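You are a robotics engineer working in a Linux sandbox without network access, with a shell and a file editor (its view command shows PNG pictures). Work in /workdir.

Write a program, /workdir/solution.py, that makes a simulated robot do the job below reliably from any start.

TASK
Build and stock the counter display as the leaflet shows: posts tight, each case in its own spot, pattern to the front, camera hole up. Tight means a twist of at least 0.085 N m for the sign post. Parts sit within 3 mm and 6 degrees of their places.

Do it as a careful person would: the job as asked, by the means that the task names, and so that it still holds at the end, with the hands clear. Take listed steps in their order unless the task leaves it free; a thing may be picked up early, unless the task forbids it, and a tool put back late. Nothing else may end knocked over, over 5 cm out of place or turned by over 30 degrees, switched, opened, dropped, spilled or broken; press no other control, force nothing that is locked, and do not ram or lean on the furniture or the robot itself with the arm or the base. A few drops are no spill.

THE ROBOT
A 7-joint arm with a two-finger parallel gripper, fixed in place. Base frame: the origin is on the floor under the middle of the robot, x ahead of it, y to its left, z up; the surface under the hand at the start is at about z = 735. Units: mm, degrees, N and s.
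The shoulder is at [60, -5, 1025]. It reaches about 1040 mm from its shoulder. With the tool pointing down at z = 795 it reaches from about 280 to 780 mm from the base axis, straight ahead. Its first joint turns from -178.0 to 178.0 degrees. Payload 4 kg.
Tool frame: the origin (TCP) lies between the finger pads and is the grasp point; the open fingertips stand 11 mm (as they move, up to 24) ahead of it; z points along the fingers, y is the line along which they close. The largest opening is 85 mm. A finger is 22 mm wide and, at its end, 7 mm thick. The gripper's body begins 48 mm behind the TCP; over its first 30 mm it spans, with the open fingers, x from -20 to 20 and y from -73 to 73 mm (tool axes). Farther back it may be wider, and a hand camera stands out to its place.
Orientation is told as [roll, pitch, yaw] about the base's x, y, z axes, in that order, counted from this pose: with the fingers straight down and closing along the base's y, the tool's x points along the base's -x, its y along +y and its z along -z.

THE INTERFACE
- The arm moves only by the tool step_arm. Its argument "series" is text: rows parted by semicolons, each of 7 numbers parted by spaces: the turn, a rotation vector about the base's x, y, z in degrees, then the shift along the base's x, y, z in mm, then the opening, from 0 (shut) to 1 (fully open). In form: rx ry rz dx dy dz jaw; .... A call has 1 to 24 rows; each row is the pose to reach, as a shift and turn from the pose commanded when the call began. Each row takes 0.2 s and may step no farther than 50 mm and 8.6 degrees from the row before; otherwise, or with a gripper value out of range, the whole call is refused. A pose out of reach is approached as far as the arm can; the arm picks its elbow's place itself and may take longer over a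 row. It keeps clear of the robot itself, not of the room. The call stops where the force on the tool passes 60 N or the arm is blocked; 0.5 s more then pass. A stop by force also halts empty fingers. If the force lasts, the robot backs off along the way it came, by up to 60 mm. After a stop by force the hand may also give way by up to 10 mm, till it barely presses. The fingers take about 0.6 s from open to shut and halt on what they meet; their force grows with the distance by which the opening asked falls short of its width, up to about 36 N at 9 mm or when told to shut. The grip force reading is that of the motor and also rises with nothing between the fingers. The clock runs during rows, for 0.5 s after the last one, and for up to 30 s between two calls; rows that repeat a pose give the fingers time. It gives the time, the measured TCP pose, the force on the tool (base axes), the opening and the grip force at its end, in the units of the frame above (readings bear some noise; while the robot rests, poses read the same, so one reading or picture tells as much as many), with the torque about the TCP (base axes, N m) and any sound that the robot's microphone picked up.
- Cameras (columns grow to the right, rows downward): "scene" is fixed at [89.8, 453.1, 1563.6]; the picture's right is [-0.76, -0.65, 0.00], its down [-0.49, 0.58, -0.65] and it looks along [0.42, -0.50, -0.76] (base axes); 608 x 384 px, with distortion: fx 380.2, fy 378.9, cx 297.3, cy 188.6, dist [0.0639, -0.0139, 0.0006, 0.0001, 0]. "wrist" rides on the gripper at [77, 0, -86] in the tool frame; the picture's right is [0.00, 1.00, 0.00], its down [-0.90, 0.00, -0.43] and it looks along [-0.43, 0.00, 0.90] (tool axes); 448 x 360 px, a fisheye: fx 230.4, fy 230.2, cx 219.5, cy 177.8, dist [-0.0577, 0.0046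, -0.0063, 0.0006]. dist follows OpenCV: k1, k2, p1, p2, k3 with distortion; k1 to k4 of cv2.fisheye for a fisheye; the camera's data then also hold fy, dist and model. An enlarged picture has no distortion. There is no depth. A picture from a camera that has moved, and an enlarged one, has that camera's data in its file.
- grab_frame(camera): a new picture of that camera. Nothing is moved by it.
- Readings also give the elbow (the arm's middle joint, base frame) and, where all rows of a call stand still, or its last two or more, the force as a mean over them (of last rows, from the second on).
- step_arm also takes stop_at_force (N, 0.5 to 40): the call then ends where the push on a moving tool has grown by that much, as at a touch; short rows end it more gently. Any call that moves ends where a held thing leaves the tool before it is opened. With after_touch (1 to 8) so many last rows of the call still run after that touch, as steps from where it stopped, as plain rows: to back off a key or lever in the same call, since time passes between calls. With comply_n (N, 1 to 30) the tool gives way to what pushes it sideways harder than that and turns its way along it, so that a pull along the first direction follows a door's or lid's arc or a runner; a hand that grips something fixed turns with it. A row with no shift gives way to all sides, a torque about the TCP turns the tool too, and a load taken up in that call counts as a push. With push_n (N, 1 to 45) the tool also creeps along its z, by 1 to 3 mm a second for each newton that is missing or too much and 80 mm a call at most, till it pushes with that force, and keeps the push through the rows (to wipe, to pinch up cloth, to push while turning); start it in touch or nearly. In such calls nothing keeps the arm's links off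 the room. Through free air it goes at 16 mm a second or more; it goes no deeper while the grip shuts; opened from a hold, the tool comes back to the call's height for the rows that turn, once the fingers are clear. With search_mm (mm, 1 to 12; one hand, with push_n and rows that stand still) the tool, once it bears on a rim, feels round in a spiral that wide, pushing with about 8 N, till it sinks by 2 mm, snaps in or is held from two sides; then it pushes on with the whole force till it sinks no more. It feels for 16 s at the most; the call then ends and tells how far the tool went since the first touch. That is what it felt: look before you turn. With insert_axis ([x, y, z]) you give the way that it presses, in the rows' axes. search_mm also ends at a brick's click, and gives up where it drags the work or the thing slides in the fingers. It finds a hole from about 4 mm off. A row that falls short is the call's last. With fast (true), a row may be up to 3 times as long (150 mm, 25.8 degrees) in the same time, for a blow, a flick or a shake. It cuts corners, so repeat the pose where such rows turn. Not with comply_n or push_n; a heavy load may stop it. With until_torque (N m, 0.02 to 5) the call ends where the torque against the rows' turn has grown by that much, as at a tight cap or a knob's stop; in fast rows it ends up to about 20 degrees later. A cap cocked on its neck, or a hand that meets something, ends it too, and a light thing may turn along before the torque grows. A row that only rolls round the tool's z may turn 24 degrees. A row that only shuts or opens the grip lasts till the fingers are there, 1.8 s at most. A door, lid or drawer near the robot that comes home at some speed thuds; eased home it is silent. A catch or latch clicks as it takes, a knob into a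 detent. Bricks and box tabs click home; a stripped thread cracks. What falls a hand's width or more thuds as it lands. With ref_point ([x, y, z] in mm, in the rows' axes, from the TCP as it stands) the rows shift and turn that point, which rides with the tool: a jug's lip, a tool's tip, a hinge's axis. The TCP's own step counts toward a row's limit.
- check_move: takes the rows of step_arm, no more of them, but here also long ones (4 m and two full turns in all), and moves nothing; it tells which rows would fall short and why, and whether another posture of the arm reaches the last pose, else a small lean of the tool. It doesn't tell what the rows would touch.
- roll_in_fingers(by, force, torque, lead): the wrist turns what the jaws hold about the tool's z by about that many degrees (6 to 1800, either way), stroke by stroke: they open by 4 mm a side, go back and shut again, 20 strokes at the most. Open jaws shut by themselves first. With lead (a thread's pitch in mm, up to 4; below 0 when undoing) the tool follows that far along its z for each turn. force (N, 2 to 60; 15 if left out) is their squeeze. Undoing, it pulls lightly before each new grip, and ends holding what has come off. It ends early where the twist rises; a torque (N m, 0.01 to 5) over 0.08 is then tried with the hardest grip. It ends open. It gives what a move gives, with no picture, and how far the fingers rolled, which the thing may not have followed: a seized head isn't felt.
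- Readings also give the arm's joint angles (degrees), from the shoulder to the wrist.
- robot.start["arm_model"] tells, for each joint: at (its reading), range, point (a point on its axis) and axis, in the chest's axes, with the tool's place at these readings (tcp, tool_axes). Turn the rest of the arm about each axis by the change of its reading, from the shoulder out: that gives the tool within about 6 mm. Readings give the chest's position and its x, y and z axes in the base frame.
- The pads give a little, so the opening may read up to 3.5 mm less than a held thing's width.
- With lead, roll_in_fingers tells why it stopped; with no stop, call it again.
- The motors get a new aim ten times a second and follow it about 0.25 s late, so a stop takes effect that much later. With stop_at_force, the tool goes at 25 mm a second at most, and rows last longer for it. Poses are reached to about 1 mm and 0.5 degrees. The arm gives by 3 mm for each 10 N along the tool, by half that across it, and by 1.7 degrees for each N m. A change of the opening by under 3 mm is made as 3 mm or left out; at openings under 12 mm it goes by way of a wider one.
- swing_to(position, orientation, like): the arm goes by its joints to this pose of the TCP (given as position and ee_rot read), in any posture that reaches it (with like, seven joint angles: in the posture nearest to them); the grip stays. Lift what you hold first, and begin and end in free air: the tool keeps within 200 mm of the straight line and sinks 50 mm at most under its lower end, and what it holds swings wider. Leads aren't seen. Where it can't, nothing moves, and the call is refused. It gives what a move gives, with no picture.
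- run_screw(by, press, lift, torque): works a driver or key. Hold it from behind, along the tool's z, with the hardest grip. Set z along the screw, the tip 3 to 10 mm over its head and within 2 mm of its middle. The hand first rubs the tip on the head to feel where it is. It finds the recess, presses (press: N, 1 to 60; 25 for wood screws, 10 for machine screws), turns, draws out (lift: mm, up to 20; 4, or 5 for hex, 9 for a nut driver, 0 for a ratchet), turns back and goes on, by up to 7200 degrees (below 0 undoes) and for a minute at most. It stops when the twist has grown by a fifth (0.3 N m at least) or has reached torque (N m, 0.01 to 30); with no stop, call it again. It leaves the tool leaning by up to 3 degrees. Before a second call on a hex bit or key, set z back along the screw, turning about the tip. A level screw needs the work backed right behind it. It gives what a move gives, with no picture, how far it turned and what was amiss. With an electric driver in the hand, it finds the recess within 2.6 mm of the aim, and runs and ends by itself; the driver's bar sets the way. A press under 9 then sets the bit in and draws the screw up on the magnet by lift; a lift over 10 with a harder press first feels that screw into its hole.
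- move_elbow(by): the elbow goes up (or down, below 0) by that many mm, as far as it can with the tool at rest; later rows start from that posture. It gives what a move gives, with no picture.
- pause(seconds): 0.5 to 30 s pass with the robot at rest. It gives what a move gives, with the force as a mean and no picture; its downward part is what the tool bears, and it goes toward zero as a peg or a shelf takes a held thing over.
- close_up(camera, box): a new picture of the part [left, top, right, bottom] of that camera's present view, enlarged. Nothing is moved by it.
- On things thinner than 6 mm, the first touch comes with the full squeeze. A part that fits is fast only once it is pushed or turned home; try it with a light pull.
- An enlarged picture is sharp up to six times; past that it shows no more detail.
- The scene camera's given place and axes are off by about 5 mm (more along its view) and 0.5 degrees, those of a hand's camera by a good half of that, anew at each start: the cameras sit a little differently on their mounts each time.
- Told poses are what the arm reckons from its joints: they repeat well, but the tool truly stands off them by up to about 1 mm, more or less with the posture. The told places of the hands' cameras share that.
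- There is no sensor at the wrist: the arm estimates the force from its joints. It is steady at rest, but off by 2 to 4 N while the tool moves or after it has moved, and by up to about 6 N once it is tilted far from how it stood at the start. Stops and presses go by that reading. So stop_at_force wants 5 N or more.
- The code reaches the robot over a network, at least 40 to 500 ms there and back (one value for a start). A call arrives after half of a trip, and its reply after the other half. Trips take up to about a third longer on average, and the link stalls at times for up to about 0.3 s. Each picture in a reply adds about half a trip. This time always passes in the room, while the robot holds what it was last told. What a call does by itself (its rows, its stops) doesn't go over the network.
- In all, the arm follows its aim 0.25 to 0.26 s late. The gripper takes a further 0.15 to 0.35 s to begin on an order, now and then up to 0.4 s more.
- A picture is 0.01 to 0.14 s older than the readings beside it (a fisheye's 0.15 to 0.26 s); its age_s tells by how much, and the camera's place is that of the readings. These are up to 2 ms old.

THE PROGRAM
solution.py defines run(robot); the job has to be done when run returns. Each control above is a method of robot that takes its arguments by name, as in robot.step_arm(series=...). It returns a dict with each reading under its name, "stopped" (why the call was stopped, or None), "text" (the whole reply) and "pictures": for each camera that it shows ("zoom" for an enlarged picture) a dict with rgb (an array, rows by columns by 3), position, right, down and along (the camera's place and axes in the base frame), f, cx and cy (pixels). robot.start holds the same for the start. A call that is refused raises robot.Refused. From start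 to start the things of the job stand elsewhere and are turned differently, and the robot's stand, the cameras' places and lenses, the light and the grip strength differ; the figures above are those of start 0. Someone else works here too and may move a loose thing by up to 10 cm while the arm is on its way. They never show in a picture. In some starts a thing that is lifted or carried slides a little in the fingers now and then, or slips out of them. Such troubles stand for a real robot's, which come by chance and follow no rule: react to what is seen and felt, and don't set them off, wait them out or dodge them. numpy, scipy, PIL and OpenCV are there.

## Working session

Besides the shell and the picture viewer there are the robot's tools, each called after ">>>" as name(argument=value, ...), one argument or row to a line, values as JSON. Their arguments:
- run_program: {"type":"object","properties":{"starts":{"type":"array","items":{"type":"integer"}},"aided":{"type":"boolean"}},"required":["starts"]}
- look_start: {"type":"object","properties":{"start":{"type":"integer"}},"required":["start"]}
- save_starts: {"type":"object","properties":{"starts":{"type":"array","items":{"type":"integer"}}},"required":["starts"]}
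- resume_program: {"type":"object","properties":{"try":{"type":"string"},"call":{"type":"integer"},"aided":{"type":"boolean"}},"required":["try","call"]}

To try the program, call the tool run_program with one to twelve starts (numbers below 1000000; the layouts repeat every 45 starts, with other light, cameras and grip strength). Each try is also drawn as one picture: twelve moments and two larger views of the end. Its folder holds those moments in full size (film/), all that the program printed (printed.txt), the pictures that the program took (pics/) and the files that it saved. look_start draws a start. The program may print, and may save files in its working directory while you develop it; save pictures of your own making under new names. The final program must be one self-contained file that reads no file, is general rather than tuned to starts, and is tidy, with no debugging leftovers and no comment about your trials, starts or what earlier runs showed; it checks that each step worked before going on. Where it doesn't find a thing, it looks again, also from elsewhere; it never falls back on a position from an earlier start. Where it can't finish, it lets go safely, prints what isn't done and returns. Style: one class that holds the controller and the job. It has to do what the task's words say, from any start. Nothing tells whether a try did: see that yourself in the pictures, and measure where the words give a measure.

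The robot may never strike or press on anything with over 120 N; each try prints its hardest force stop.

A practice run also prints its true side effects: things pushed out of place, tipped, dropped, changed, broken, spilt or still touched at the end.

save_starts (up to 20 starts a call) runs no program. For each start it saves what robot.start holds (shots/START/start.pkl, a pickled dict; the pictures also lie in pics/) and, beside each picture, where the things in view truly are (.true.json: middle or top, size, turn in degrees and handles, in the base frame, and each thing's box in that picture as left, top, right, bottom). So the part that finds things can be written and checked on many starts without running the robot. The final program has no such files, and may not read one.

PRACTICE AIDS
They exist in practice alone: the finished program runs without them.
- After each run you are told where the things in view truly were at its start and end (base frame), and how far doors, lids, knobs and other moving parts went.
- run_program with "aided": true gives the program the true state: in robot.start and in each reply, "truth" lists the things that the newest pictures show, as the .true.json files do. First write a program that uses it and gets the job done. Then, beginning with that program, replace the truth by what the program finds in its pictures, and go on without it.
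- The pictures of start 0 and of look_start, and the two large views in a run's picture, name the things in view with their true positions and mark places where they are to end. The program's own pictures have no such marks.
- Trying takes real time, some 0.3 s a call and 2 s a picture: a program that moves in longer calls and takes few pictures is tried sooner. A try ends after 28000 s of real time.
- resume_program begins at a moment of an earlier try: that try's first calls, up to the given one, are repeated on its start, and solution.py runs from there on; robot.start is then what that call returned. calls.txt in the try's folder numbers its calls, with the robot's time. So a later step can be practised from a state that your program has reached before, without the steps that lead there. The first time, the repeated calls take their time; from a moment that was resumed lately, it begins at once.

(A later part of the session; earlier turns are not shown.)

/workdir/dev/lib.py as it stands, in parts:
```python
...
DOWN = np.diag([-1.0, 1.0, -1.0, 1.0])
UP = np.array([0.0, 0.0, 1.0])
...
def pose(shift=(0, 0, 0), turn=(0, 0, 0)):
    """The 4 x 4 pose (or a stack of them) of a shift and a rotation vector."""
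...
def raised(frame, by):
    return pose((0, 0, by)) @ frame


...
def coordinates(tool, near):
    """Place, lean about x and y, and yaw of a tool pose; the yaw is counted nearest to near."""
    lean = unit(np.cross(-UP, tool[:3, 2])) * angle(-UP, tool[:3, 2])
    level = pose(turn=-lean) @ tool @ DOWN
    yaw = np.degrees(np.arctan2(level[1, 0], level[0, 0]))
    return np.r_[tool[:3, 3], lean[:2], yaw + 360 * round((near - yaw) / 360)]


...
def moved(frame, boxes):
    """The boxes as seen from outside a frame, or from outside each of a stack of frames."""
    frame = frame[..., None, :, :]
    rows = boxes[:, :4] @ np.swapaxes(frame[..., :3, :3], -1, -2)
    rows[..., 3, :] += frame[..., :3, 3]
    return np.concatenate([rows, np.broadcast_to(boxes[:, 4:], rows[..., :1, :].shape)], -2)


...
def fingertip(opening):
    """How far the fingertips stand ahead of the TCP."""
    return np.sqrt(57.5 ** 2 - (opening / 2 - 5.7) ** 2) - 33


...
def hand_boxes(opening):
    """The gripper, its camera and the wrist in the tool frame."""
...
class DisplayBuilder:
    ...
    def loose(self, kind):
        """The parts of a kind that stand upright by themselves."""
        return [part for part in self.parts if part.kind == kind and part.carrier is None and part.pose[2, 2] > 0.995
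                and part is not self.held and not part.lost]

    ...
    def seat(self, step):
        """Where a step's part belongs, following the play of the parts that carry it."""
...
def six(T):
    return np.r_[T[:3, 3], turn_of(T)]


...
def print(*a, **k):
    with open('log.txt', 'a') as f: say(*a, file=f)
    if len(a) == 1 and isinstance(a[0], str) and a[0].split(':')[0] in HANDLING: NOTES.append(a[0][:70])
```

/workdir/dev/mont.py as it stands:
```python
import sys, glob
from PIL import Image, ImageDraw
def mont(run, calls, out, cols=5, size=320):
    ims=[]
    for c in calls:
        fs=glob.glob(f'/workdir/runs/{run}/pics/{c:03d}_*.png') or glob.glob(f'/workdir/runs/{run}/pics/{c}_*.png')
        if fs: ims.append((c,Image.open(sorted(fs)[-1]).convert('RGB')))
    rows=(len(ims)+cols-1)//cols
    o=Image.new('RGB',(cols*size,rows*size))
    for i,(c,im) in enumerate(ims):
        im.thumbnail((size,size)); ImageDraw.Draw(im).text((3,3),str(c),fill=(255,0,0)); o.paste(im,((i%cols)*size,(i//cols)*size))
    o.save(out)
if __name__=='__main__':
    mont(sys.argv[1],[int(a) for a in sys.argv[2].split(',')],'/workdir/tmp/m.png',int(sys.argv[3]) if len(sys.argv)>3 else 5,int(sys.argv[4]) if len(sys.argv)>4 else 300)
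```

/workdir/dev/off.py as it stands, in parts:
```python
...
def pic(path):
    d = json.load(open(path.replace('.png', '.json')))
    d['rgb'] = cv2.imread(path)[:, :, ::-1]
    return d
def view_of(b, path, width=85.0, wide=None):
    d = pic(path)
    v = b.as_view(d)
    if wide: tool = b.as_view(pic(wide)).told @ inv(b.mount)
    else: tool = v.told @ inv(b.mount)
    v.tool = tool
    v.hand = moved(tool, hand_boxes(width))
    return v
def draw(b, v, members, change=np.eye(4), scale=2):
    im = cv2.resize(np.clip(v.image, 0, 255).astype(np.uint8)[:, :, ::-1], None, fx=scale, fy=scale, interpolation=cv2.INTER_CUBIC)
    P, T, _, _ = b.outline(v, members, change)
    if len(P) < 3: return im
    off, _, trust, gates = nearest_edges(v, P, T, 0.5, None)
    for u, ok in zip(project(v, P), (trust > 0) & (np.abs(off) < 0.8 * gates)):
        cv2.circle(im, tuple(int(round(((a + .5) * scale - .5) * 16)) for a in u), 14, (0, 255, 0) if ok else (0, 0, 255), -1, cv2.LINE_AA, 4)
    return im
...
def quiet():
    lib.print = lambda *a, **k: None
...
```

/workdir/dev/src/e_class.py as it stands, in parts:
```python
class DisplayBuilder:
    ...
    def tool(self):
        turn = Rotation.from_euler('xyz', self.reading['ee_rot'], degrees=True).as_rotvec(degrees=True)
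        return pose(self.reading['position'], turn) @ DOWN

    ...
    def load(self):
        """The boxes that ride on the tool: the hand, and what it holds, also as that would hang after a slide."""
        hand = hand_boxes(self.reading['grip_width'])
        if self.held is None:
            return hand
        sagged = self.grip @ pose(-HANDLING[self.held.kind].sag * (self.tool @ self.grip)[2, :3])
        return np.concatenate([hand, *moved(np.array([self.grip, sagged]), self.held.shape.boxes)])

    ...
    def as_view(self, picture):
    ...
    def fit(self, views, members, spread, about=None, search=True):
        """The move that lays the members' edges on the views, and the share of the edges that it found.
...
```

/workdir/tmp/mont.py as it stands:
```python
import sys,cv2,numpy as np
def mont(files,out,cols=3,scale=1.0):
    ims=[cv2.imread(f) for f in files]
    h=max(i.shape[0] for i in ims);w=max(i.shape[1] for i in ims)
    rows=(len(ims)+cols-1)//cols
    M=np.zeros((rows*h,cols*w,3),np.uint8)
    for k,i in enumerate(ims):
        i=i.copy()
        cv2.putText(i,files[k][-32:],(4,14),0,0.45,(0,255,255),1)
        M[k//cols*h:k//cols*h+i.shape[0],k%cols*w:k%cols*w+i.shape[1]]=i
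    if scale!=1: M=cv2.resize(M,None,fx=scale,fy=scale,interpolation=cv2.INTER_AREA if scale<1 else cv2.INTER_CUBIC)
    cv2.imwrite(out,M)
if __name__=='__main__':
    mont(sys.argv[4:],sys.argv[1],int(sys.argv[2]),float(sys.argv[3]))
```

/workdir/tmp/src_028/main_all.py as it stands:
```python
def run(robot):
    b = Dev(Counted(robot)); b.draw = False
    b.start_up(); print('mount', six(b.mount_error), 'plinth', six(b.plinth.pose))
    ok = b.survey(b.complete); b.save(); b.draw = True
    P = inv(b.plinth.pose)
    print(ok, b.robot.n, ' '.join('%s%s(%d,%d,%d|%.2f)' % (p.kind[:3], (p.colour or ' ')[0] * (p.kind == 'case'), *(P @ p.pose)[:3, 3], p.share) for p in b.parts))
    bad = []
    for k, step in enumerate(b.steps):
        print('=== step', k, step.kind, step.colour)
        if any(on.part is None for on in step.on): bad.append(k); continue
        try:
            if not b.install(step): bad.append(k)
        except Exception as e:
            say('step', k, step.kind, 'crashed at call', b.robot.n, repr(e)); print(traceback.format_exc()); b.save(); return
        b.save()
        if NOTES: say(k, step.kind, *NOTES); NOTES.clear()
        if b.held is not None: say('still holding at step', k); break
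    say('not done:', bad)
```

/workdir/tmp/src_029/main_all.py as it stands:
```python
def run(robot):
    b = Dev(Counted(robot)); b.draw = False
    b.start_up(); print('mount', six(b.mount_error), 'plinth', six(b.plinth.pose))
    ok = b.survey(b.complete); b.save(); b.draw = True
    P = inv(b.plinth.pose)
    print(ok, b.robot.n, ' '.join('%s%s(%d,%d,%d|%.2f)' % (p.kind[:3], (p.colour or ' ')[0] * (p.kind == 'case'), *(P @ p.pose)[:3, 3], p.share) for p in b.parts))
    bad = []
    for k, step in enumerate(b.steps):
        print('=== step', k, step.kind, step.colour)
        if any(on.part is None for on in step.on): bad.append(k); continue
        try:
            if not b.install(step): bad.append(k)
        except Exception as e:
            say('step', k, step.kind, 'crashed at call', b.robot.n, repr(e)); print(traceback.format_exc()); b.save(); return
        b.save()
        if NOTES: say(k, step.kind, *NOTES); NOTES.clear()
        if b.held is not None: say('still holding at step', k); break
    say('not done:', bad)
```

View /workdir/tmp/m.png

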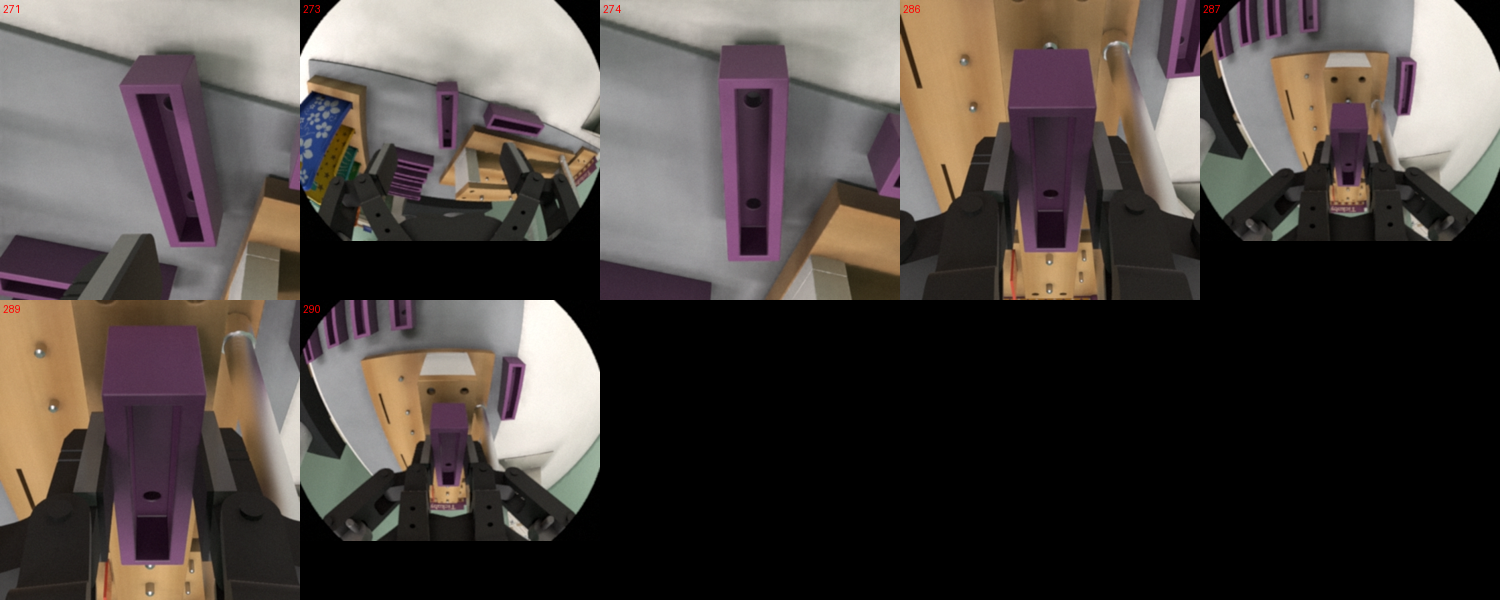

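```bash
cd /workdir; ls runs/056_start111/pics/*.png | sed 's/.*\///;s/.png//' | sort -n | awk -F_ '$1>290 && $1<400 {printf "%s ", $0}'; echo; python dev/mont.py 056_start111 $(ls runs/056_start111/pics/*.png | sed 's/.*\///;s/.png//' | sort -n | awk -F_ '$1>298 && $1<362 {printf "%s,", $1}' | sed 's/,$//') 6 260
```

```text
303_wrist 304_zoom 306_zoom 308_wrist 309_zoom 323_zoom 326_zoom 327_wrist 331_zoom 334_zoom 337_zoom 341_zoom 344_zoom 347_zoom 353_zoom 355_zoom 357_zoom 360_zoom 362_zoom 364_zoom 366_zoom 368_zoom 370_zoom 372_zoom 382_zoom 384_wrist 385_zoom 395_zoom 396_wrist 398_zoom 399_wrist 
```

View /workdir/tmp/m.png

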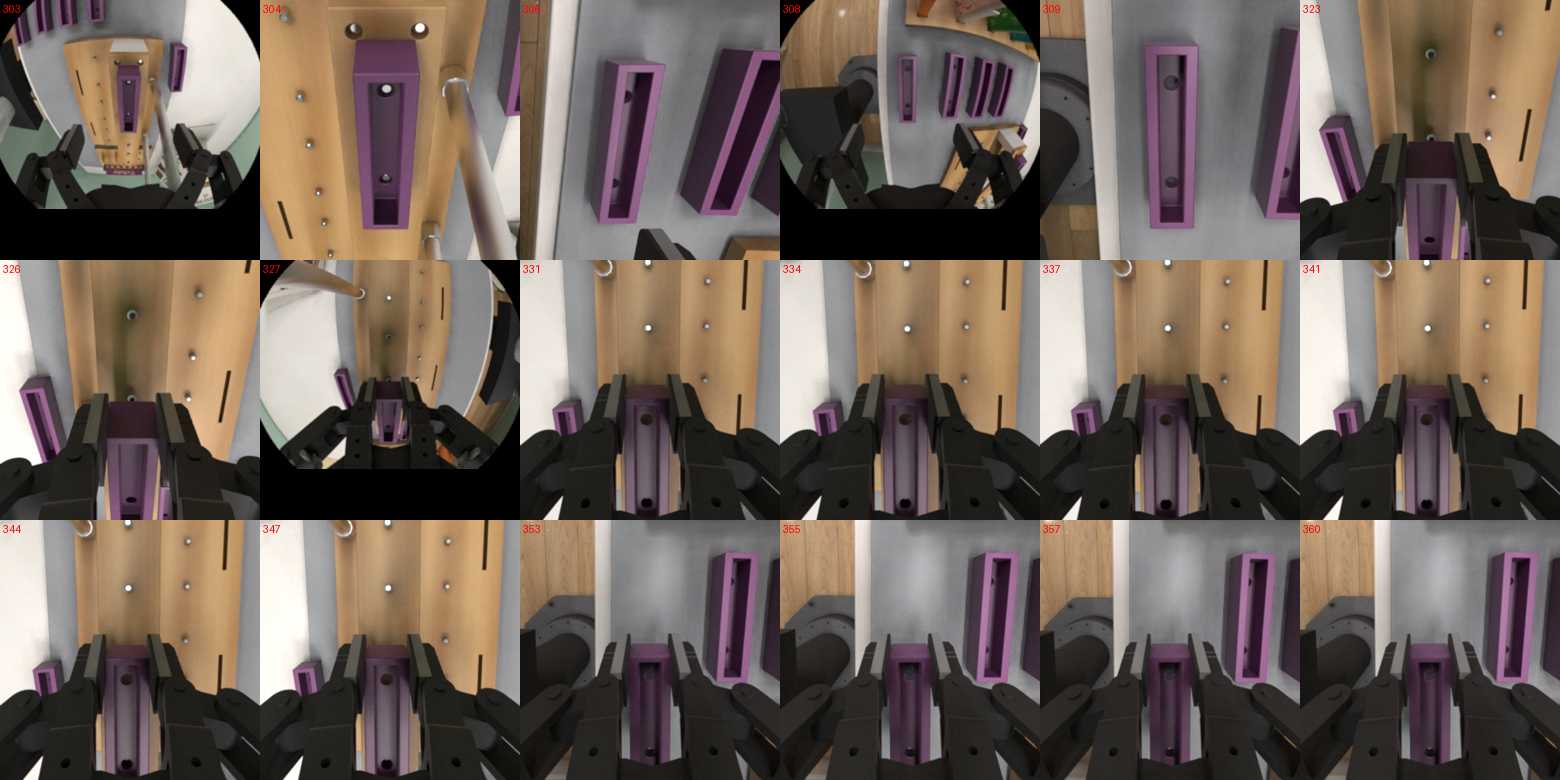

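```bash
cd /workdir; L=$(ls runs/056_start111/pics/*.png | sed 's/.*\///;s/.png//' | sort -n | awk -F_ '$1>690 && $1<900 {printf "%s ", $0}'); echo $L; awk '$2>1590 && $2<1900' runs/056_start111/calls.txt | awk '{printf "%s:%s:%s  ", $1,$2,substr($4,1,5)} END{print ""}'
```

```text
694_zoom 695_zoom 696_wrist 698_zoom 699_zoom 700_wrist 702_zoom 703_zoom 704_wrist 708_zoom 709_zoom 710_wrist 712_zoom 713_zoom 714_wrist 721_zoom 722_zoom 723_wrist 725_zoom 726_zoom 727_wrist 737_zoom 738_zoom 739_wrist 741_zoom 742_zoom 743_wrist 754_zoom 755_zoom 756_wrist 758_zoom 759_zoom 760_wrist 765_zoom 768_zoom 773_zoom 781_zoom 783_zoom 794_wrist 795_zoom 799_wrist 800_zoom 802_wrist 803_zoom 805_wrist 806_zoom 810_wrist 811_zoom 813_zoom 815_wrist 816_zoom 823_zoom 826_zoom 829_zoom 831_wrist 832_zoom 838_zoom 840_zoom 843_wrist 844_zoom 847_wrist 848_zoom 850_wrist 851_zoom 853_wrist 854_zoom 857_wrist 858_zoom 860_wrist 861_zoom 873_zoom 876_zoom 882_zoom 886_zoom 888_wrist 889_zoom 891_wrist 892_zoom 894_wrist 895_zoom 897_wrist 898_zoom
609:1590.9:step_  610:1591.2:grab_  611:1591.8:close  612:1594.0:step_  613:1598.9:step_  614:1603.7:step_  615:1604.0:grab_  616:1604.7:close  617:1607.0:step_  618:1609.2:step_  619:1610.7:step_  620:1613.0:step_  621:1616.1:step_  622:1617.7:step_  623:1622.3:step_  624:1624.9:step_  625:1630.0:step_  626:1632.3:step_  627:1632.6:close  628:1633.2:close  629:1633.9:grab_  630:1636.6:step_  631:1636.9:close  632:1637.4:close  633:1644.6:grab_  634:1646.3:step_  635:1648.8:step_  636:1651.4:step_  637:1653.6:step_  638:1655.4:step_  639:1657.8:step_  640:1659.8:step_  641:1660.2:close  642:1660.6:close  643:1661.6:grab_  644:1663.3:step_  645:1663.7:close  646:1664.2:close  647:1664.9:grab_  648:1667.8:step_  649:1668.2:close  650:1668.7:close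  651:1670.3:grab_  652:1673.0:step_  653:1674.7:step_  654:1676.5:step_  655:1676.9:close  656:1677.4:close  657:1678.0:grab_  658:1680.6:step_  659:1681.0:close  660:1681.5:close  661:1682.1:grab_  662:1683.8:step_  663:1686.2:step_  664:1688.4:step_  665:1690.4:step_  666:1692.1:step_  667:1693.8:step_  668:1694.2:close  669:1694.7:close  670:1695.2:grab_  671:1698.0:step_  672:1698.3:close  673:1698.8:close  674:1699.3:grab_  675:1701.1:step_  676:1703.5:step_  677:1706.0:step_  678:1708.6:step_  679:1726.1:step_  680:1728.4:step_  681:1730.7:step_  682:1732.8:step_  683:1733.1:close  684:1733.6:close  685:1734.3:grab_  686:1737.1:step_  687:1737.5:close  688:1738.1:close  689:1738.7:grab_  690:1740.4:step_  691:1742.8:step_  692:1745.4:step_  693:1747.9:step_  694:1750.1:step_  695:1767.5:step_  696:1769.9:step_  697:1772.2:step_  698:1773.8:step_  699:1775.7:step_  700:1776.0:close  701:1776.5:close  702:1777.1:grab_  703:1779.8:step_  704:1780.2:close  705:1780.8:close  706:1781.3:grab_  707:1784.1:step_  708:1785.9:step_  709:1788.5:step_  710:1791.2:step_  711:1791.5:close  712:1796.8:step_  713:1797.1:close  714:1822.5:step_  715:1826.8:step_  716:1831.0:step_  717:1833.4:step_  718:1833.7:close  719:1835.8:step_  720:1838.2:step_  721:1840.7:step_  722:1843.3:step_  723:1845.4:step_  724:1847.1:step_  725:1848.7:step_  726:1849.0:close  727:1850.5:step_  728:1850.9:close  729:1853.4:step_  730:1856.2:step_  731:1858.6:step_  732:1859.9:step_  733:1861.6:step_  734:1864.4:step_  735:1865.8:step_  736:1867.8:step_  737:1870.0:step_  738:1872.8:step_  739:1873.1:grab_  740:1873.7:close  741:1875.5:step_  742:1878.3:step_  743:1880.1:move_  744:1880.4:grab_  745:1881.0:close  746:1884.0:step_  747:1884.4:grab_  748:1885.0:close  749:1887.6:step_  750:1888.0:grab_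  751:1888.6:close  752:1892.6:step_  753:1894.2:step_  754:1894.7:grab_  755:1895.3:close  
```

```bash
cd /workdir; python dev/mont.py 056_start111 694,698,702,708,712,721,725,737,741,754,758,765,768,773,781,783,794,795 6 260
```

```text
(no output)
```

View /workdir/tmp/m.png

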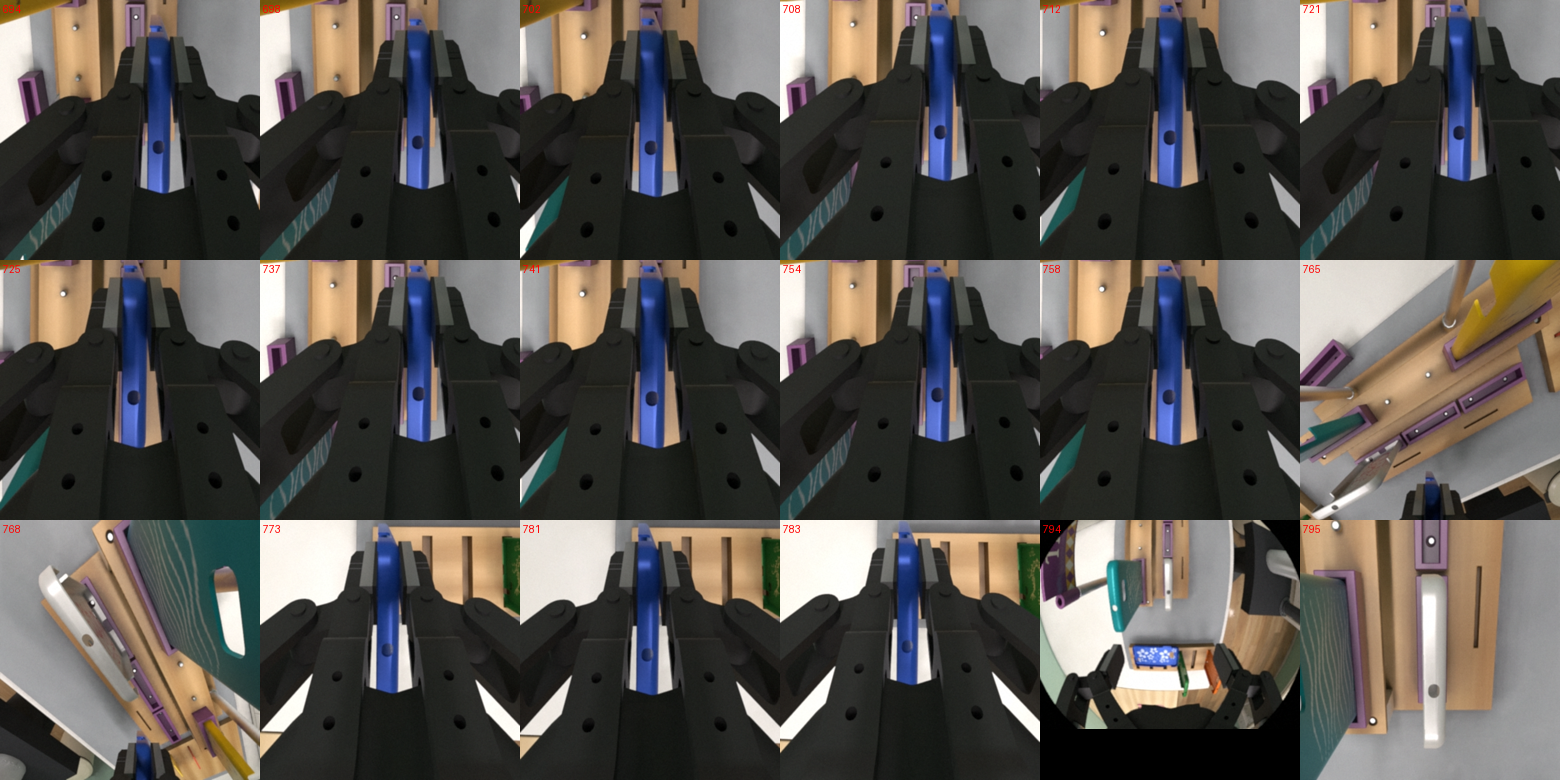

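```bash
cd /workdir; cat dev/src/main_all.py; grep -l "DROP" runs/*/log.txt 2>/dev/null | sed 's/_start.*//' | sort -u | tr '\n' ' '; echo; for r in $(ls runs | sed 's/_start.*//' | sort -u | tail -22); do n=$(ls -d runs/${r}_* | wc -l); echo -n "$r n=$n: "; cat runs/${r}_*/log.txt runs/${r}_*/printed.txt 2>/dev/null | grep -h "^[a-z]*: the part slipped out" | cut -d: -f1 | sort | uniq -c | tr '\n' ' '; echo; done; python - <<'E'
import json,glob
f=sorted(glob.glob('/workdir/shots/*/pics/*scene*.true.json'))[0]
d=json.load(open(f))
d=d if isinstance(d,list) else d.get('things',d)
for t in d:
    if any(k in t.get('name','') for k in ('teal','card','sign')): print(t)
E
dev/mk.sh main_all.py
```

```text
def run(robot):
    b = Dev(Counted(robot)); b.draw = False
    b.steps = b.steps[:LAST]
    try: b.build()
    except Exception as e:
        say('crashed at call', b.robot.n, repr(e)); print(traceback.format_exc())
    b.save()
    say('not done:', [k for k, s in enumerate(b.steps) if not s.done or s.part.lost], 'calls', b.robot.n)
runs/030 runs/031 runs/036 runs/037 runs/038 
035 n=2: 
036 n=8:       3 post 
037 n=6:       3 post 
038 n=6:      33 holder       5 riser 
039 n=2: 
040 n=8:       1 card       1 holder       2 riser 
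041 n=1: 
042 n=1: 
043 n=1: 
044 n=1: 
045 n=8:       1 card       1 holder       1 riser 
046 n=8:       2 holder 
047 n=1: 
048 n=1: 
049 n=8:       1 holder       1 post       1 riser       1 shelf 
050 n=1: 
051 n=10:       1 case       2 holder       1 riser       1 shelf       1 sign 
052 n=10:       2 holder 
053 n=1: 
054 n=12:       2 holder       1 shelf 
055 n=10:       1 holder       1 riser 
056 n=12:       1 card       2 holder       1 riser 
{'name': 'header sign', 'centre': [485.0, -450.0, 782.0], 'size': [185.0, 15.0, 50.0], 'yaw': 0.0, 'tilt': 0, 'foot_top_z': [757.0, 807.0], 'box': [361, 107, 414, 143]}
{'name': 'yellow price card', 'centre': [410.0, -335.0, 770.0], 'size': [60.0, 3.0, 46.0], 'yaw': -90.0, 'tilt': 0, 'foot_top_z': [747.0, 793.0], 'box': [381, 146, 395, 166]}
{'name': 'red offer card', 'centre': [460.0, -335.0, 770.0], 'size': [60.0, 3.0, 46.0], 'yaw': -90.0, 'tilt': 0, 'foot_top_z': [747.0, 793.0], 'box': [367, 138, 380, 159]}
{'name': 'teal wave phone case', 'centre': [453.0, 280.0, 822.0], 'size': [86.0, 149.0, 12.0], 'yaw': -90.0, 'tilt': 92, 'foot_top_z': [747.0, 896.0], 'box': [197, 256, 237, 314]}
```

>>> run_program(
  starts=[111,113],
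)

```text
start 111: the program ran to its end; ended at 2189 s after 901 calls; force stops 0; side effects: none; picture: runs/057_start111/film.png
truly, at the start (base frame, mm): display plinth middle [475.0, 5.0, 756.0], turned -90.0 degrees; white riser middle [306.0, -236.0, 774.0], turned -119.0 degrees; white riser middle [270.0, -294.0, 774.0], turned -175.0 degrees; display shelf middle [320.0, 5.0, 749.0], turned -90.0 degrees; header sign middle [485.0, -350.0, 782.0], turned 0.0 degrees; yellow price card middle [410.0, -235.0, 770.0], turned -90.0 degrees; red offer card middle [460.0, -235.0, 770.0], turned -90.0 degrees; purple case holder middle [291.0, 237.0, 754.0], turned -88.0 degrees; teal wave phone case middle [453.0, 380.0, 822.0], turned -90.0 degrees; purple case holder middle [355.0, 245.0, 754.0], turned -90.0 degrees; orange dotted phone case middle [303.0, 380.0, 822.0], turned -90.0 degrees; purple case holder middle [405.0, 245.0, 754.0], turned -90.0 degrees; yellow star phone case middle [503.0, 380.0, 822.0], turned -90.0 degrees; purple case holder middle [455.0, 245.0, 754.0], turned -90.0 degrees; white heart phone case middle [353.0, 380.0, 822.0], turned -90.0 degrees; purple case holder middle [566.0, 207.0, 754.0], turned -161.0 degrees
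truly, at the end (base frame, mm): display plinth middle [476.0, 6.0, 756.0], turned -90.0 degrees; white riser middle [503.0, 156.0, 792.0], turned 90.0 degrees; display shelf middle [504.0, 6.0, 827.0], turned 90.0 degrees; header sign middle [548.0, 6.0, 1019.0], turned 90.0 degrees; yellow price card middle [410.0, 81.0, 772.0], turned -90.0 degrees; red offer card middle [409.0, -70.0, 772.0], turned -90.0 degrees; purple case holder middle [504.0, 5.0, 842.0], turned 90.0 degrees; teal wave phone case middle [504.0, 106.0, 912.0], turned -90.0 degrees; purple case holder middle [504.0, -95.0, 842.0], turned -90.0 degrees; orange dotted phone case middle [503.0, 5.0, 912.0], turned -90.0 degrees; purple case holder middle [446.0, 5.0, 772.0], turned -90.0 degrees; yellow star phone case middle [504.0, -95.0, 912.0], turned -90.0 degrees; purple case holder middle [446.0, 106.0, 772.0], turned 91.0 degrees; white heart phone case middle [446.0, 105.0, 842.0], turned -89.0 degrees; purple case holder middle [503.0, 106.0, 842.0], turned -90.0 degrees; blue flower phone case middle [444.0, 6.0, 842.0], turned -90.0 degrees
1 post post: the part slid down
1 post [94] caught 15 [115] slid [ -0.2  -0.1 -11.1   2.2   1.5  -0. ] [118] slid [  1.3  -0.8 -20.1   0.5  -1.4  -0. ]
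3 riser [190] slid [-0.3 -0.2 -4.2  0.  -0.  -0.1]
8 holder [364] LEFT holder: the part slipped out
8 holder [373] found [-241.  -20.  -19.] up [0. 0. 1.]
13 case [585] slid [-2.4 -0.5 -6.1 -0.1  1.1  0.9]
18 card [793] search>1ok
19 card [827] search>3 [840] search>-1ok
not done: [] calls 901

start 113: the program ran to its end; ended at 2938 s after 1174 calls; force stops 0; side effects: none; picture: runs/057_start113/film.png
truly, at the start (base frame, mm): display plinth middle [403.0, 339.0, 756.0], turned -45.0 degrees; white riser middle [437.0, 58.0, 774.0], turned 156.0 degrees; white riser middle [514.0, -23.0, 774.0], turned -158.0 degrees; display shelf middle [293.0, 230.0, 749.0], turned -45.0 degrees; header sign middle [661.0, 95.0, 782.0], turned 45.0 degrees; yellow price card middle [527.0, 124.0, 770.0], turned -45.0 degrees; red offer card middle [562.0, 159.0, 770.0], turned -45.0 degrees; purple case holder middle [113.0, 389.0, 754.0], turned -45.0 degrees; teal wave phone case middle [122.0, 589.0, 822.0], turned -45.0 degrees; purple case holder middle [148.0, 424.0, 754.0], turned -45.0 degrees; orange dotted phone case middle [16.0, 483.0, 822.0], turned -45.0 degrees; purple case holder middle [184.0, 460.0, 754.0], turned -45.0 degrees; yellow star phone case middle [158.0, 624.0, 822.0], turned -45.0 degrees; purple case holder middle [219.0, 495.0, 754.0], turned -45.0 degrees; white heart phone case middle [51.0, 518.0, 822.0], turned -45.0 degrees; purple case holder middle [384.0, 635.0, 748.0], turned 113.0 degrees
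truly, at the end (base frame, mm): display plinth middle [406.0, 342.0, 756.0], turned -44.0 degrees; white riser middle [316.0, 466.0, 792.0], turned -44.0 degrees; display shelf middle [424.0, 362.0, 827.0], turned 136.0 degrees; header sign middle [455.0, 393.0, 1019.0], turned 136.0 degrees; yellow price card middle [304.0, 344.0, 772.0], turned -44.0 degrees; red offer card middle [412.0, 241.0, 772.0], turned -44.0 degrees; purple case holder middle [385.0, 320.0, 772.0], turned 136.0 degrees; teal wave phone case middle [352.0, 430.0, 912.0], turned -44.0 degrees; purple case holder middle [457.0, 251.0, 772.0], turned 136.0 degrees; orange dotted phone case middle [424.0, 362.0, 912.0], turned -44.0 degrees; purple case holder middle [313.0, 389.0, 772.0], turned -44.0 degrees; yellow star phone case middle [496.0, 293.0, 912.0], turned -43.0 degrees; purple case holder middle [496.0, 293.0, 842.0], turned -43.0 degrees; white heart phone case middle [313.0, 389.0, 842.0], turned -44.0 degrees; purple case holder middle [424.0, 363.0, 842.0], turned -44.0 degrees; blue flower phone case middle [385.0, 319.0, 842.0], turned -44.0 degrees
8 holder [325] LEFT holder: the part slipped out
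8 holder [333] found [-214. -108.   -6.] up [0.   1.   0.02]
8 holder [365] cost 304 parks [379] caught 14 [388] cost 276 parks [398] LEFT holder: the part slipped out [403] swing [53.1, -89.9, 75.4, 8.3]
8 holder [409] found [ -99. -191.   -5.] up [-0.01  1.    0.02]
8 holder [431] cost 237 parks [449] caught 15 [465] cost 177 parks [482] caught 14
9 holder [522] cost 103 holder: the fingers met something
9 holder [538] cost 141
10 holder [589] LEFT holder: the part slipped out
10 holder [597] found [-198. -113.  -18.] up [-0.01  0.15  0.99]
10 holder [636] slid [-0.5  0.9 -6.   0.2  0.   0.2] [645] caught 4 [659] caught 5
12 case [744] caught 14 [745] search>-0ok
13 case [782] caught 12 [799] caught 11 [800] search>-1ok case: the part does not sit right
13 case [822] found [-9. 27. 85.] up [-0.21  0.07  0.98]
not done: [] calls 1174
```

```bash
cd /workdir; cat dev/off.py; cat runs/056_start111/pics/326_zoom.json; echo; grep -n "take holder" runs/057_start111/log.txt | cut -c1-200; ls runs/057_start111/st | sort -n | tr '\n' ' '; nproc
```

```text
import sys, json, glob, pickle, os
sys.path.insert(0, '/workdir/dev')
import lib
from lib import *
import builtins
print = builtins.print
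lib.print = builtins.print
class NoRobot:
    n = 0
def load(path):
    b = Dev.restore(NoRobot(), path); b.draw = False
    return b
def pic(path):
    d = json.load(open(path.replace('.png', '.json')))
    d['rgb'] = cv2.imread(path)[:, :, ::-1]
    return d
def view_of(b, path, width=85.0, wide=None):
    d = pic(path)
    v = b.as_view(d)
    if wide: tool = b.as_view(pic(wide)).told @ inv(b.mount)
    else: tool = v.told @ inv(b.mount)
    v.tool = tool
    v.hand = moved(tool, hand_boxes(width))
    return v
def draw(b, v, members, change=np.eye(4), scale=2):
    im = cv2.resize(np.clip(v.image, 0, 255).astype(np.uint8)[:, :, ::-1], None, fx=scale, fy=scale, interpolation=cv2.INTER_CUBIC)
    P, T, _, _ = b.outline(v, members, change)
    if len(P) < 3: return im
    off, _, trust, gates = nearest_edges(v, P, T, 0.5, None)
    for u, ok in zip(project(v, P), (trust > 0) & (np.abs(off) < 0.8 * gates)):
        cv2.circle(im, tuple(int(round(((a + .5) * scale - .5) * 16)) for a in u), 14, (0, 255, 0) if ok else (0, 0, 255), -1, cv2.LINE_AA, 4)
    return im
def pic_of(run, call):
    d = '/workdir/runs/' + run
    looks = [int(l.split()[0]) for l in open(d + '/calls.txt') if 'close_up' in l or 'grab_frame' in l]
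    files = sorted((f for f in glob.glob(d + '/pics/*.png') if not os.path.basename(f).startswith('000')), key=lambda f: int(os.path.basename(f).split('_')[0]))
    return files[looks.index(call)]
def quiet():
    lib.print = lambda *a, **k: None
def load_fit(path):
    """-> builder, views, members, record"""
    d = pickle.load(open(path, 'rb')); run = path.split('/')[-3]
    b = DisplayBuilder.__new__(DisplayBuilder); b.keep_out = d['keep_out']
    members = [b.new_part(p['kind'], p['colour'], p['pose']) for p in d['members']]
    b.parts = [b.new_part(p['kind'], p['colour'], p['pose']) for p in d['parts']] + members
    views = []
    for v in d['views']:
        v = SimpleNamespace(**v, maps={})
        v.image = cv2.GaussianBlur(np.asarray(cv2.imread(pic_of(run, v.call))[:, :, ::-1], np.float32) / d.get('cast', np.float32(1)), (0, 0), 0.7); views.append(v)
    return b, views, members, d
def last_state(run, upto=1e9):
    fs = [f for f in glob.glob(f'/workdir/runs/{run}/st/*.pkl') if int(os.path.basename(f)[:-4]) <= upto]
    return load(max(fs, key=lambda f: int(os.path.basename(f)[:-4])))
{"position": [504.1, -60.5, 983.0], "right": [-1.0, -0.0039, 0.0048], "down": [-0.0014, 0.9067, 0.4219], "along": [-0.006, 0.4219, -0.9066], "f": 441.1, "cx": 222.5, "cy": 183.4, "age_s": 0.222}
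342:  take holder purple hold [ 17.84  -0.    32.1    0.    14.   180.  ] cost 11.0  tool [ 582.48  212.33  772.4    -4.58   13.23 -160.93] j (array([21.75, 60.69,  0.  , 59.5 ,  0.  , 73.79, -2.41]),
363:  take holder purple hold [-12.    -0.    30.15   0.    -0.   180.  ] cost 9.3  tool [292.16 224.46 770.26   0.    -0.   -87.91] j (array([ 44.03,  32.65,   0.  , 129.61,   0.  ,  17.74,  48.06]),
384:  take holder purple hold [-14.94   0.    31.31  -0.    -7.    -0.  ] cost 13.6  tool [354.61 230.09 772.04   7.     0.02  90.16] j (array([  33.13,   34.39,    0.  ,  124.32,    0.  ,   18.4 , -1
404:  take holder purple hold [ 0.    0.   37.15  0.   -0.    0.  ] cost 56.8  tool [454.39 245.26 777.25   0.    -0.    90.07] j (array([  31.87,   41.44,    0.  ,  102.32,    0.  ,   36.24, -121.8 ]
448:  take holder purple hold [  0.     0.    37.15   0.    -0.   180.  ] cost 54.6  tool [455.58 246.25 777.38   0.    -0.    90.07] j (array([  31.9 ,   41.55,    0.  ,  102.01,    0.  ,   36.44, -1
465:  take holder purple hold [-0.    0.   37.15  0.   -0.    0.  ] cost 53.2  tool [404.66 245.2  777.3    0.    -0.    90.1 ] j (array([  35.42,   38.17,    0.  ,  110.64,    0.  ,   31.2 , -125.33]
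482:  take holder purple hold [ 14.94   0.    38.31   0.     7.   180.  ] cost 74.9  tool [592.21 125.38 778.51  -6.97  -0.67 -84.52] j (array([17.12, 49.64,  0.  , 82.69,  0.  , 49.45, 72.37]), np.fl
36.pkl 73.pkl 86.pkl 140.pkl 173.pkl 203.pkl 242.pkl 283.pkl 317.pkl 348.pkl 368.pkl 425.pkl 460.pkl 497.pkl 530.pkl 563.pkl 617.pkl 652.pkl 686.pkl 730.pkl 763.pkl 799.pkl 846.pkl 901.pkl 2
```

```bash
cd /workdir; cat > dev/t60.py <<'E'
from off import *
quiet()
b = load('/workdir/runs/057_start111/st/283.pkl')
R='/workdir/runs/056_start111/pics/'
w = view_of(b, R+'327_wrist.png', 21.5)
print('tool', coordinates(w.tool,0))
v3 = b.as_view(pic(R+'323_zoom.png')); v = view_of(b, R+'326_zoom.png', 21.5, R+'327_wrist.png')
print(v3.told[:3,3], v.told[:3,3])
step=b.steps[6]; part=b.loose('holder')[0]
print('seat', six(b.seat(step)))
for turn in (0,180):
    print('hold if in seat', coordinates(inv(raised(b.seat(step),37)@pose(turn=turn*UP))@w.tool,0))
b.held=part; b.width=23.8
v3.tool=v3.told@inv(v.told)@w.tool; v3.hand=moved(v3.tool,hand_boxes(21.5))
ims=[]
for view in (v3,v):
  b.reading['position']=view.tool[:3,3]; b.reading['ee_rot']=Rotation.from_matrix((view.tool@DOWN)[:3,:3]).as_euler('xyz',degrees=True)
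  for off in (-12,-24):
    hold=pose((26-20)*UP)@DOWN@pose((off,0,0))@pose(-fingertip(23.8)*UP)
    part.pose=view.tool@inv(hold)
    pads=view.tool@pose((fingertip(23.8)-10)*UP)
    ch,sh=b.fit([view],[part],(1,.3,3,.4,.1,.4),pads)
    print(off,sh,six(inv(pads)@ch@pads))
    ims.append(cv2.resize(draw(b,view,[part],ch),(640,640)))
cv2.imwrite('/workdir/tmp/m.png',np.vstack([np.hstack(ims[:2]),np.hstack(ims[2:])]))
E
cd dev; python t60.py
```

```text
tool [503.3   14.9  895.9   -0.53   0.3   90.18]
[502.6 -60.4 981.7] [504.1 -60.5 983. ]
seat [503.9    4.89 828.23  -0.    -0.   -89.81]
hold if in seat [-10.01  -0.57  30.68  -0.31  -0.52 179.99]
hold if in seat [10.01  0.57 30.68  0.31  0.52 -0.01]
-12 0.2305916765908197 [-0.48  0.06 -3.05  0.02  0.   -0.04]
-24 0.17165046465468545 [ 0.01  0.08 -1.23  0.02  0.   -0.1 ]
-12 0.33907881577706417 [-0.5  -0.05 -5.81 -0.02 -0.    0.1 ]
-24 0.16455084355614025 [-0.16  0.06 -2.08  0.01 -0.   -0.07]
```

View /workdir/tmp/m.png

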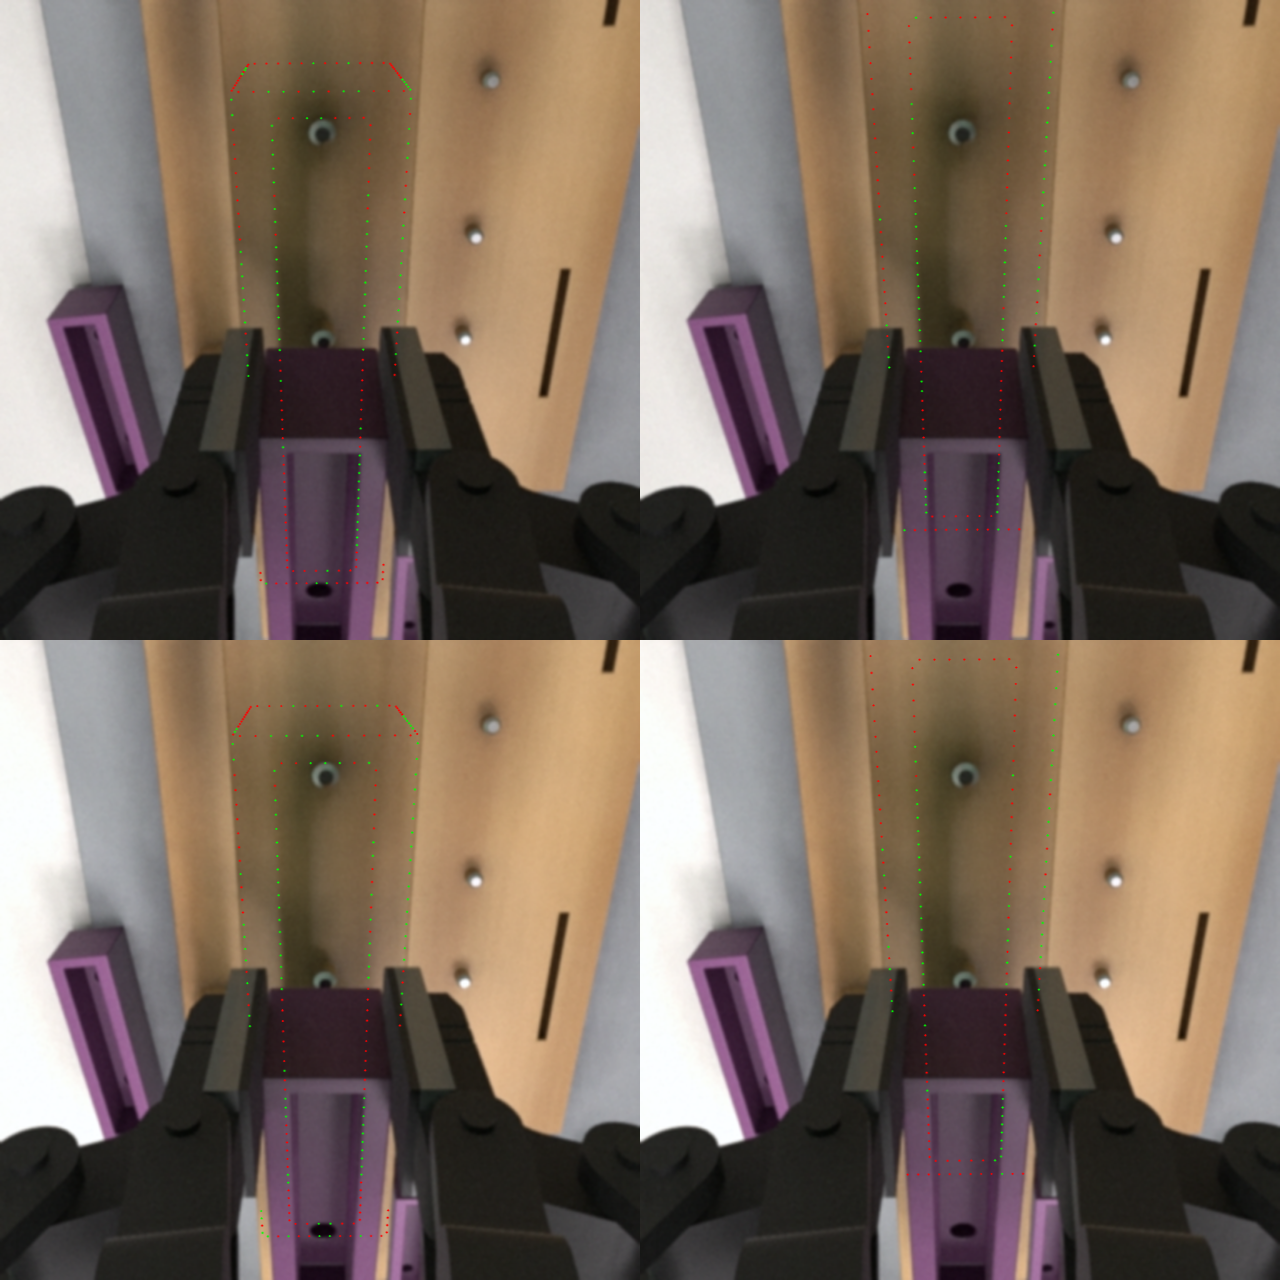

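```bash
cd /workdir; cat > dev/t61.py <<'E'
from off import *
quiet()
b = load('/workdir/runs/057_start111/st/686.pkl')
R='/workdir/runs/056_start111/pics/'
names=sorted(os.listdir(R))
print([n[:-4] for n in names if n.endswith('png') and 665<int(n.split('_')[0])<700])
step=b.steps[16]; part=[p for p in b.parts if p.colour=='blue'][0]
b.held=part; b.width=11.4
ims=[]
for n in (682,686,694,698,702,708,712,721,725,737,741,754,758):
  if not os.path.exists(R+f'{n+2}_wrist.png'): continue
  vs=[view_of(b,R+f'{k}_zoom.png',9.5,R+f'{n+2}_wrist.png') for k in (n,n+1)]
  t=vs[0].tool
  b.reading['position']=t[:3,3]; b.reading['ee_rot']=Rotation.from_matrix((t@DOWN)[:3,:3]).as_euler('xyz',degrees=True)
  print(n,'tool in seat',coordinates(inv(b.seat(step))@t,0))
  pads=t@pose((fingertip(11.4)-11)*UP)
  res=[]
  for yaw in (0,180):
   for lean in (0,):
    hold=pose((149-22)*UP,yaw*UP)@DOWN@pose((33,0,0))@pose(turn=(0,lean,0))@pose(-fingertip(11.4)*UP)
    known=t@inv(hold)
    if known[:3,0]@b.seat(step)[:3,0]<0: continue
    for drop,swing in product((-7,0,7,14),range(-30,31,6)):
      part.pose=raised(pads@pose(turn=(0,swing,0))@inv(pads)@known,-drop)
      ch,sh=b.fit(vs,[part],(2,.3,3.5,2,1.7,2),pads)
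      res.append((sh,ch@part.pose))
  res.sort(key=lambda r:-r[0])
  for sh,p in res[:3]: print('    %.2f'%sh,'case in seat',six(inv(b.seat(step))@p),'hold',coordinates(inv(p)@t,0))
  part.pose=res[0][1]
  if n in (694,702,725,758): ims.append(np.vstack([cv2.resize(draw(b,v,[part]),(480,480)) for v in vs]))
cv2.imwrite('/workdir/tmp/m.png',np.hstack(ims))
E
cd dev; time python t61.py
```

```text
['667_wrist', '668_zoom', '680_zoom', '681_zoom', '682_wrist', '684_zoom', '685_zoom', '686_wrist', '694_zoom', '695_zoom', '696_wrist', '698_zoom', '699_zoom']
694 tool in seat [  37.72  -28.99  209.42    0.33  -16.12 -179.41]
    1.00 case in seat [-22.72 -28.71  61.6    0.08  13.8    0.03] hold [  23.45   -0.08  157.96    0.24  -29.91 -179.39]
    0.64 case in seat [ -9.74 -28.34  71.15   0.52   7.54   0.62] hold [  28.9     0.22  143.3    -0.39  -23.66 -179.93]
    0.63 case in seat [  6.78 -25.63  56.4    1.3    1.68  -0.06] hold [  26.44    0.15  153.89   -0.92  -17.8  -179.16]
698 tool in seat [  36.41  -29.    209.58    0.85  -18.99 -179.02]
    1.00 case in seat [-16.21 -28.56  58.9    0.27  10.85   0.53] hold [  23.33   -0.07  157.89    0.39  -29.84 -179.44]
    0.78 case in seat [  1.73 -27.2   61.34   0.81   4.86   0.61] hold [  22.      0.01  150.65   -0.14  -23.85 -179.46]
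    0.68 case in seat [-10.88 -26.6   55.67   1.01   8.07   0.47] hold [  25.22    0.07  159.04   -0.29  -27.06 -179.26]
702 tool in seat [  37.91   -0.78  178.12    0.5   -19.07 -179.55]
    1.00 case in seat [-14.53   0.15  27.51   0.28  10.79  -0.18] hold [  23.31   -0.05  157.77    0.33  -29.86 -179.27]
    0.83 case in seat [ 9.81  1.99 20.32  0.99 -0.58 -0.21] hold [  29.69    0.07  157.53   -0.39  -18.49 -179.18]
    0.78 case in seat [ 68.58  -5.25  33.12  -1.93 -24.65   0.21] hold [ 32.63  -0.49 144.64   2.38   5.57 179.82]
708 tool in seat [  34.77  -29.93  212.06    0.52  -24.83 -179.  ]
    1.00 case in seat [ -2.31 -29.9   56.59   0.06   4.99   0.37] hold [  23.41   -0.08  158.11    0.3   -29.82 -179.34]
    0.68 case in seat [ 10.17 -28.97  52.5    0.42  -0.82   0.48] hold [  26.87   -0.    159.21   -0.08  -24.01 -179.39]
    0.67 case in seat [133.95 -30.66  93.84  -0.83 -55.04   1.96] hold [ 40.08  -0.27 149.03   1.45  30.18 178.67]
712 tool in seat [  35.93   -0.21  180.41    0.78  -24.57 -179.13]
    0.97 case in seat [-1.88  0.54 25.28  0.31  5.3   0.34] hold [  23.31   -0.09  157.96    0.34  -29.87 -179.37]
    0.83 case in seat [ 66.74   1.66  36.33   0.7  -24.17   1.06] hold [ 30.87  -0.07 144.09  -0.15  -0.4  179.83]
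    0.82 case in seat [13.9   0.43 24.83  0.25 -1.1   0.44] hold [  25.     -0.15  155.13    0.36  -23.47 -179.53]
721 tool in seat [  35.23  -29.27  212.2     0.37  -24.76 -179.54]
    0.91 case in seat [ 13.83 -26.05  60.15   1.19  -0.3   -0.67] hold [  22.2     0.2   151.97   -0.46  -24.47 -178.61]
    0.73 case in seat [  2.84 -26.45  54.12   1.06   2.62  -0.08] hold [  25.13    0.15  159.42   -0.57  -27.38 -179.22]
    0.63 case in seat [ 15.86 -25.11  61.3    1.65  -0.99  -0.61] hold [  21.99    0.4   150.6    -0.91  -23.78 -178.57]
725 tool in seat [  35.91   -1.77  179.4     0.46  -24.77 -179.13]
    1.00 case in seat [-1.41 -1.93 23.98 -0.05  5.08  0.25] hold [  23.4    -0.12  158.11    0.4   -29.85 -179.37]
    0.90 case in seat [16.64  1.73 28.47  1.4  -1.03 -0.37] hold [  21.98    0.33  150.6    -0.7   -23.74 -178.46]
    0.88 case in seat [14.6   0.93 27.52  1.03 -0.31 -0.43] hold [  22.14    0.19  151.79   -0.32  -24.46 -178.48]
737 tool in seat [  35.19  -28.93  212.41    0.53  -24.58 -179.28]
    0.97 case in seat [ -2.58 -28.76  57.91   0.09   5.33   0.27] hold [  23.26   -0.08  157.34    0.33  -29.91 -179.51]
    0.73 case in seat [ 12.93 -28.51  57.56   0.21  -0.97   0.48] hold [  24.88   -0.06  154.44    0.14  -23.61 -179.72]
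    0.72 case in seat [  9.25 -23.54  53.94   2.1   -0.27   0.28] hold [  26.68    0.29  158.43   -1.56  -24.31 -179.11]
741 tool in seat [  36.07   -1.19  179.5     0.52  -24.59 -179.26]
    0.76 case in seat [15.44 -0.39 11.1   0.23 -1.14 -0.04] hold [  23.98   -0.09  167.96    0.31  -23.45 -179.17]
    0.73 case in seat [16.72  3.36 31.97  1.97  0.16  0.14] hold [  18.93    0.47  147.65   -1.39  -24.75 -178.97]
    0.73 case in seat [10.16  3.31 20.91  1.76 -0.3   0.28] hold [  26.74    0.24  158.52   -1.25  -24.29 -179.16]
754 tool in seat [  35.76  -29.05  212.09    0.8   -24.62 -179.15]
    1.00 case in seat [ -1.89 -28.33  58.35   0.25   5.33   0.08] hold [  23.21   -0.09  156.57    0.55  -29.94 -179.13]
    0.91 case in seat [ 13.26 -27.27  57.83   0.71  -0.85   0.22] hold [  24.77    0.03  153.91    0.04  -23.77 -179.22]
    0.75 case in seat [ 15.55 -24.52  62.17   1.78  -0.74  -0.37] hold [  22.15    0.26  149.71   -0.71  -23.88 -178.39]
758 tool in seat [  33.66    0.03  178.78    0.98  -24.63 -178.66]
    1.00 case in seat [-4.    0.67 24.81  0.33  5.28  0.6 ] hold [  23.31   -0.07  156.78    0.4   -29.92 -179.16]
    0.68 case in seat [11.9   3.   25.71  1.26 -0.49  0.55] hold [  23.07    0.18  152.9    -0.44  -24.13 -178.94]
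    0.67 case in seat [ 29.83  10.28  20.55   4.21 -10.49   1.65] hold [  32.49    0.79  155.24   -3.6   -14.11 -179.47]
real	0m19.873s
user	0m36.578s
sys	0m0.096s
```

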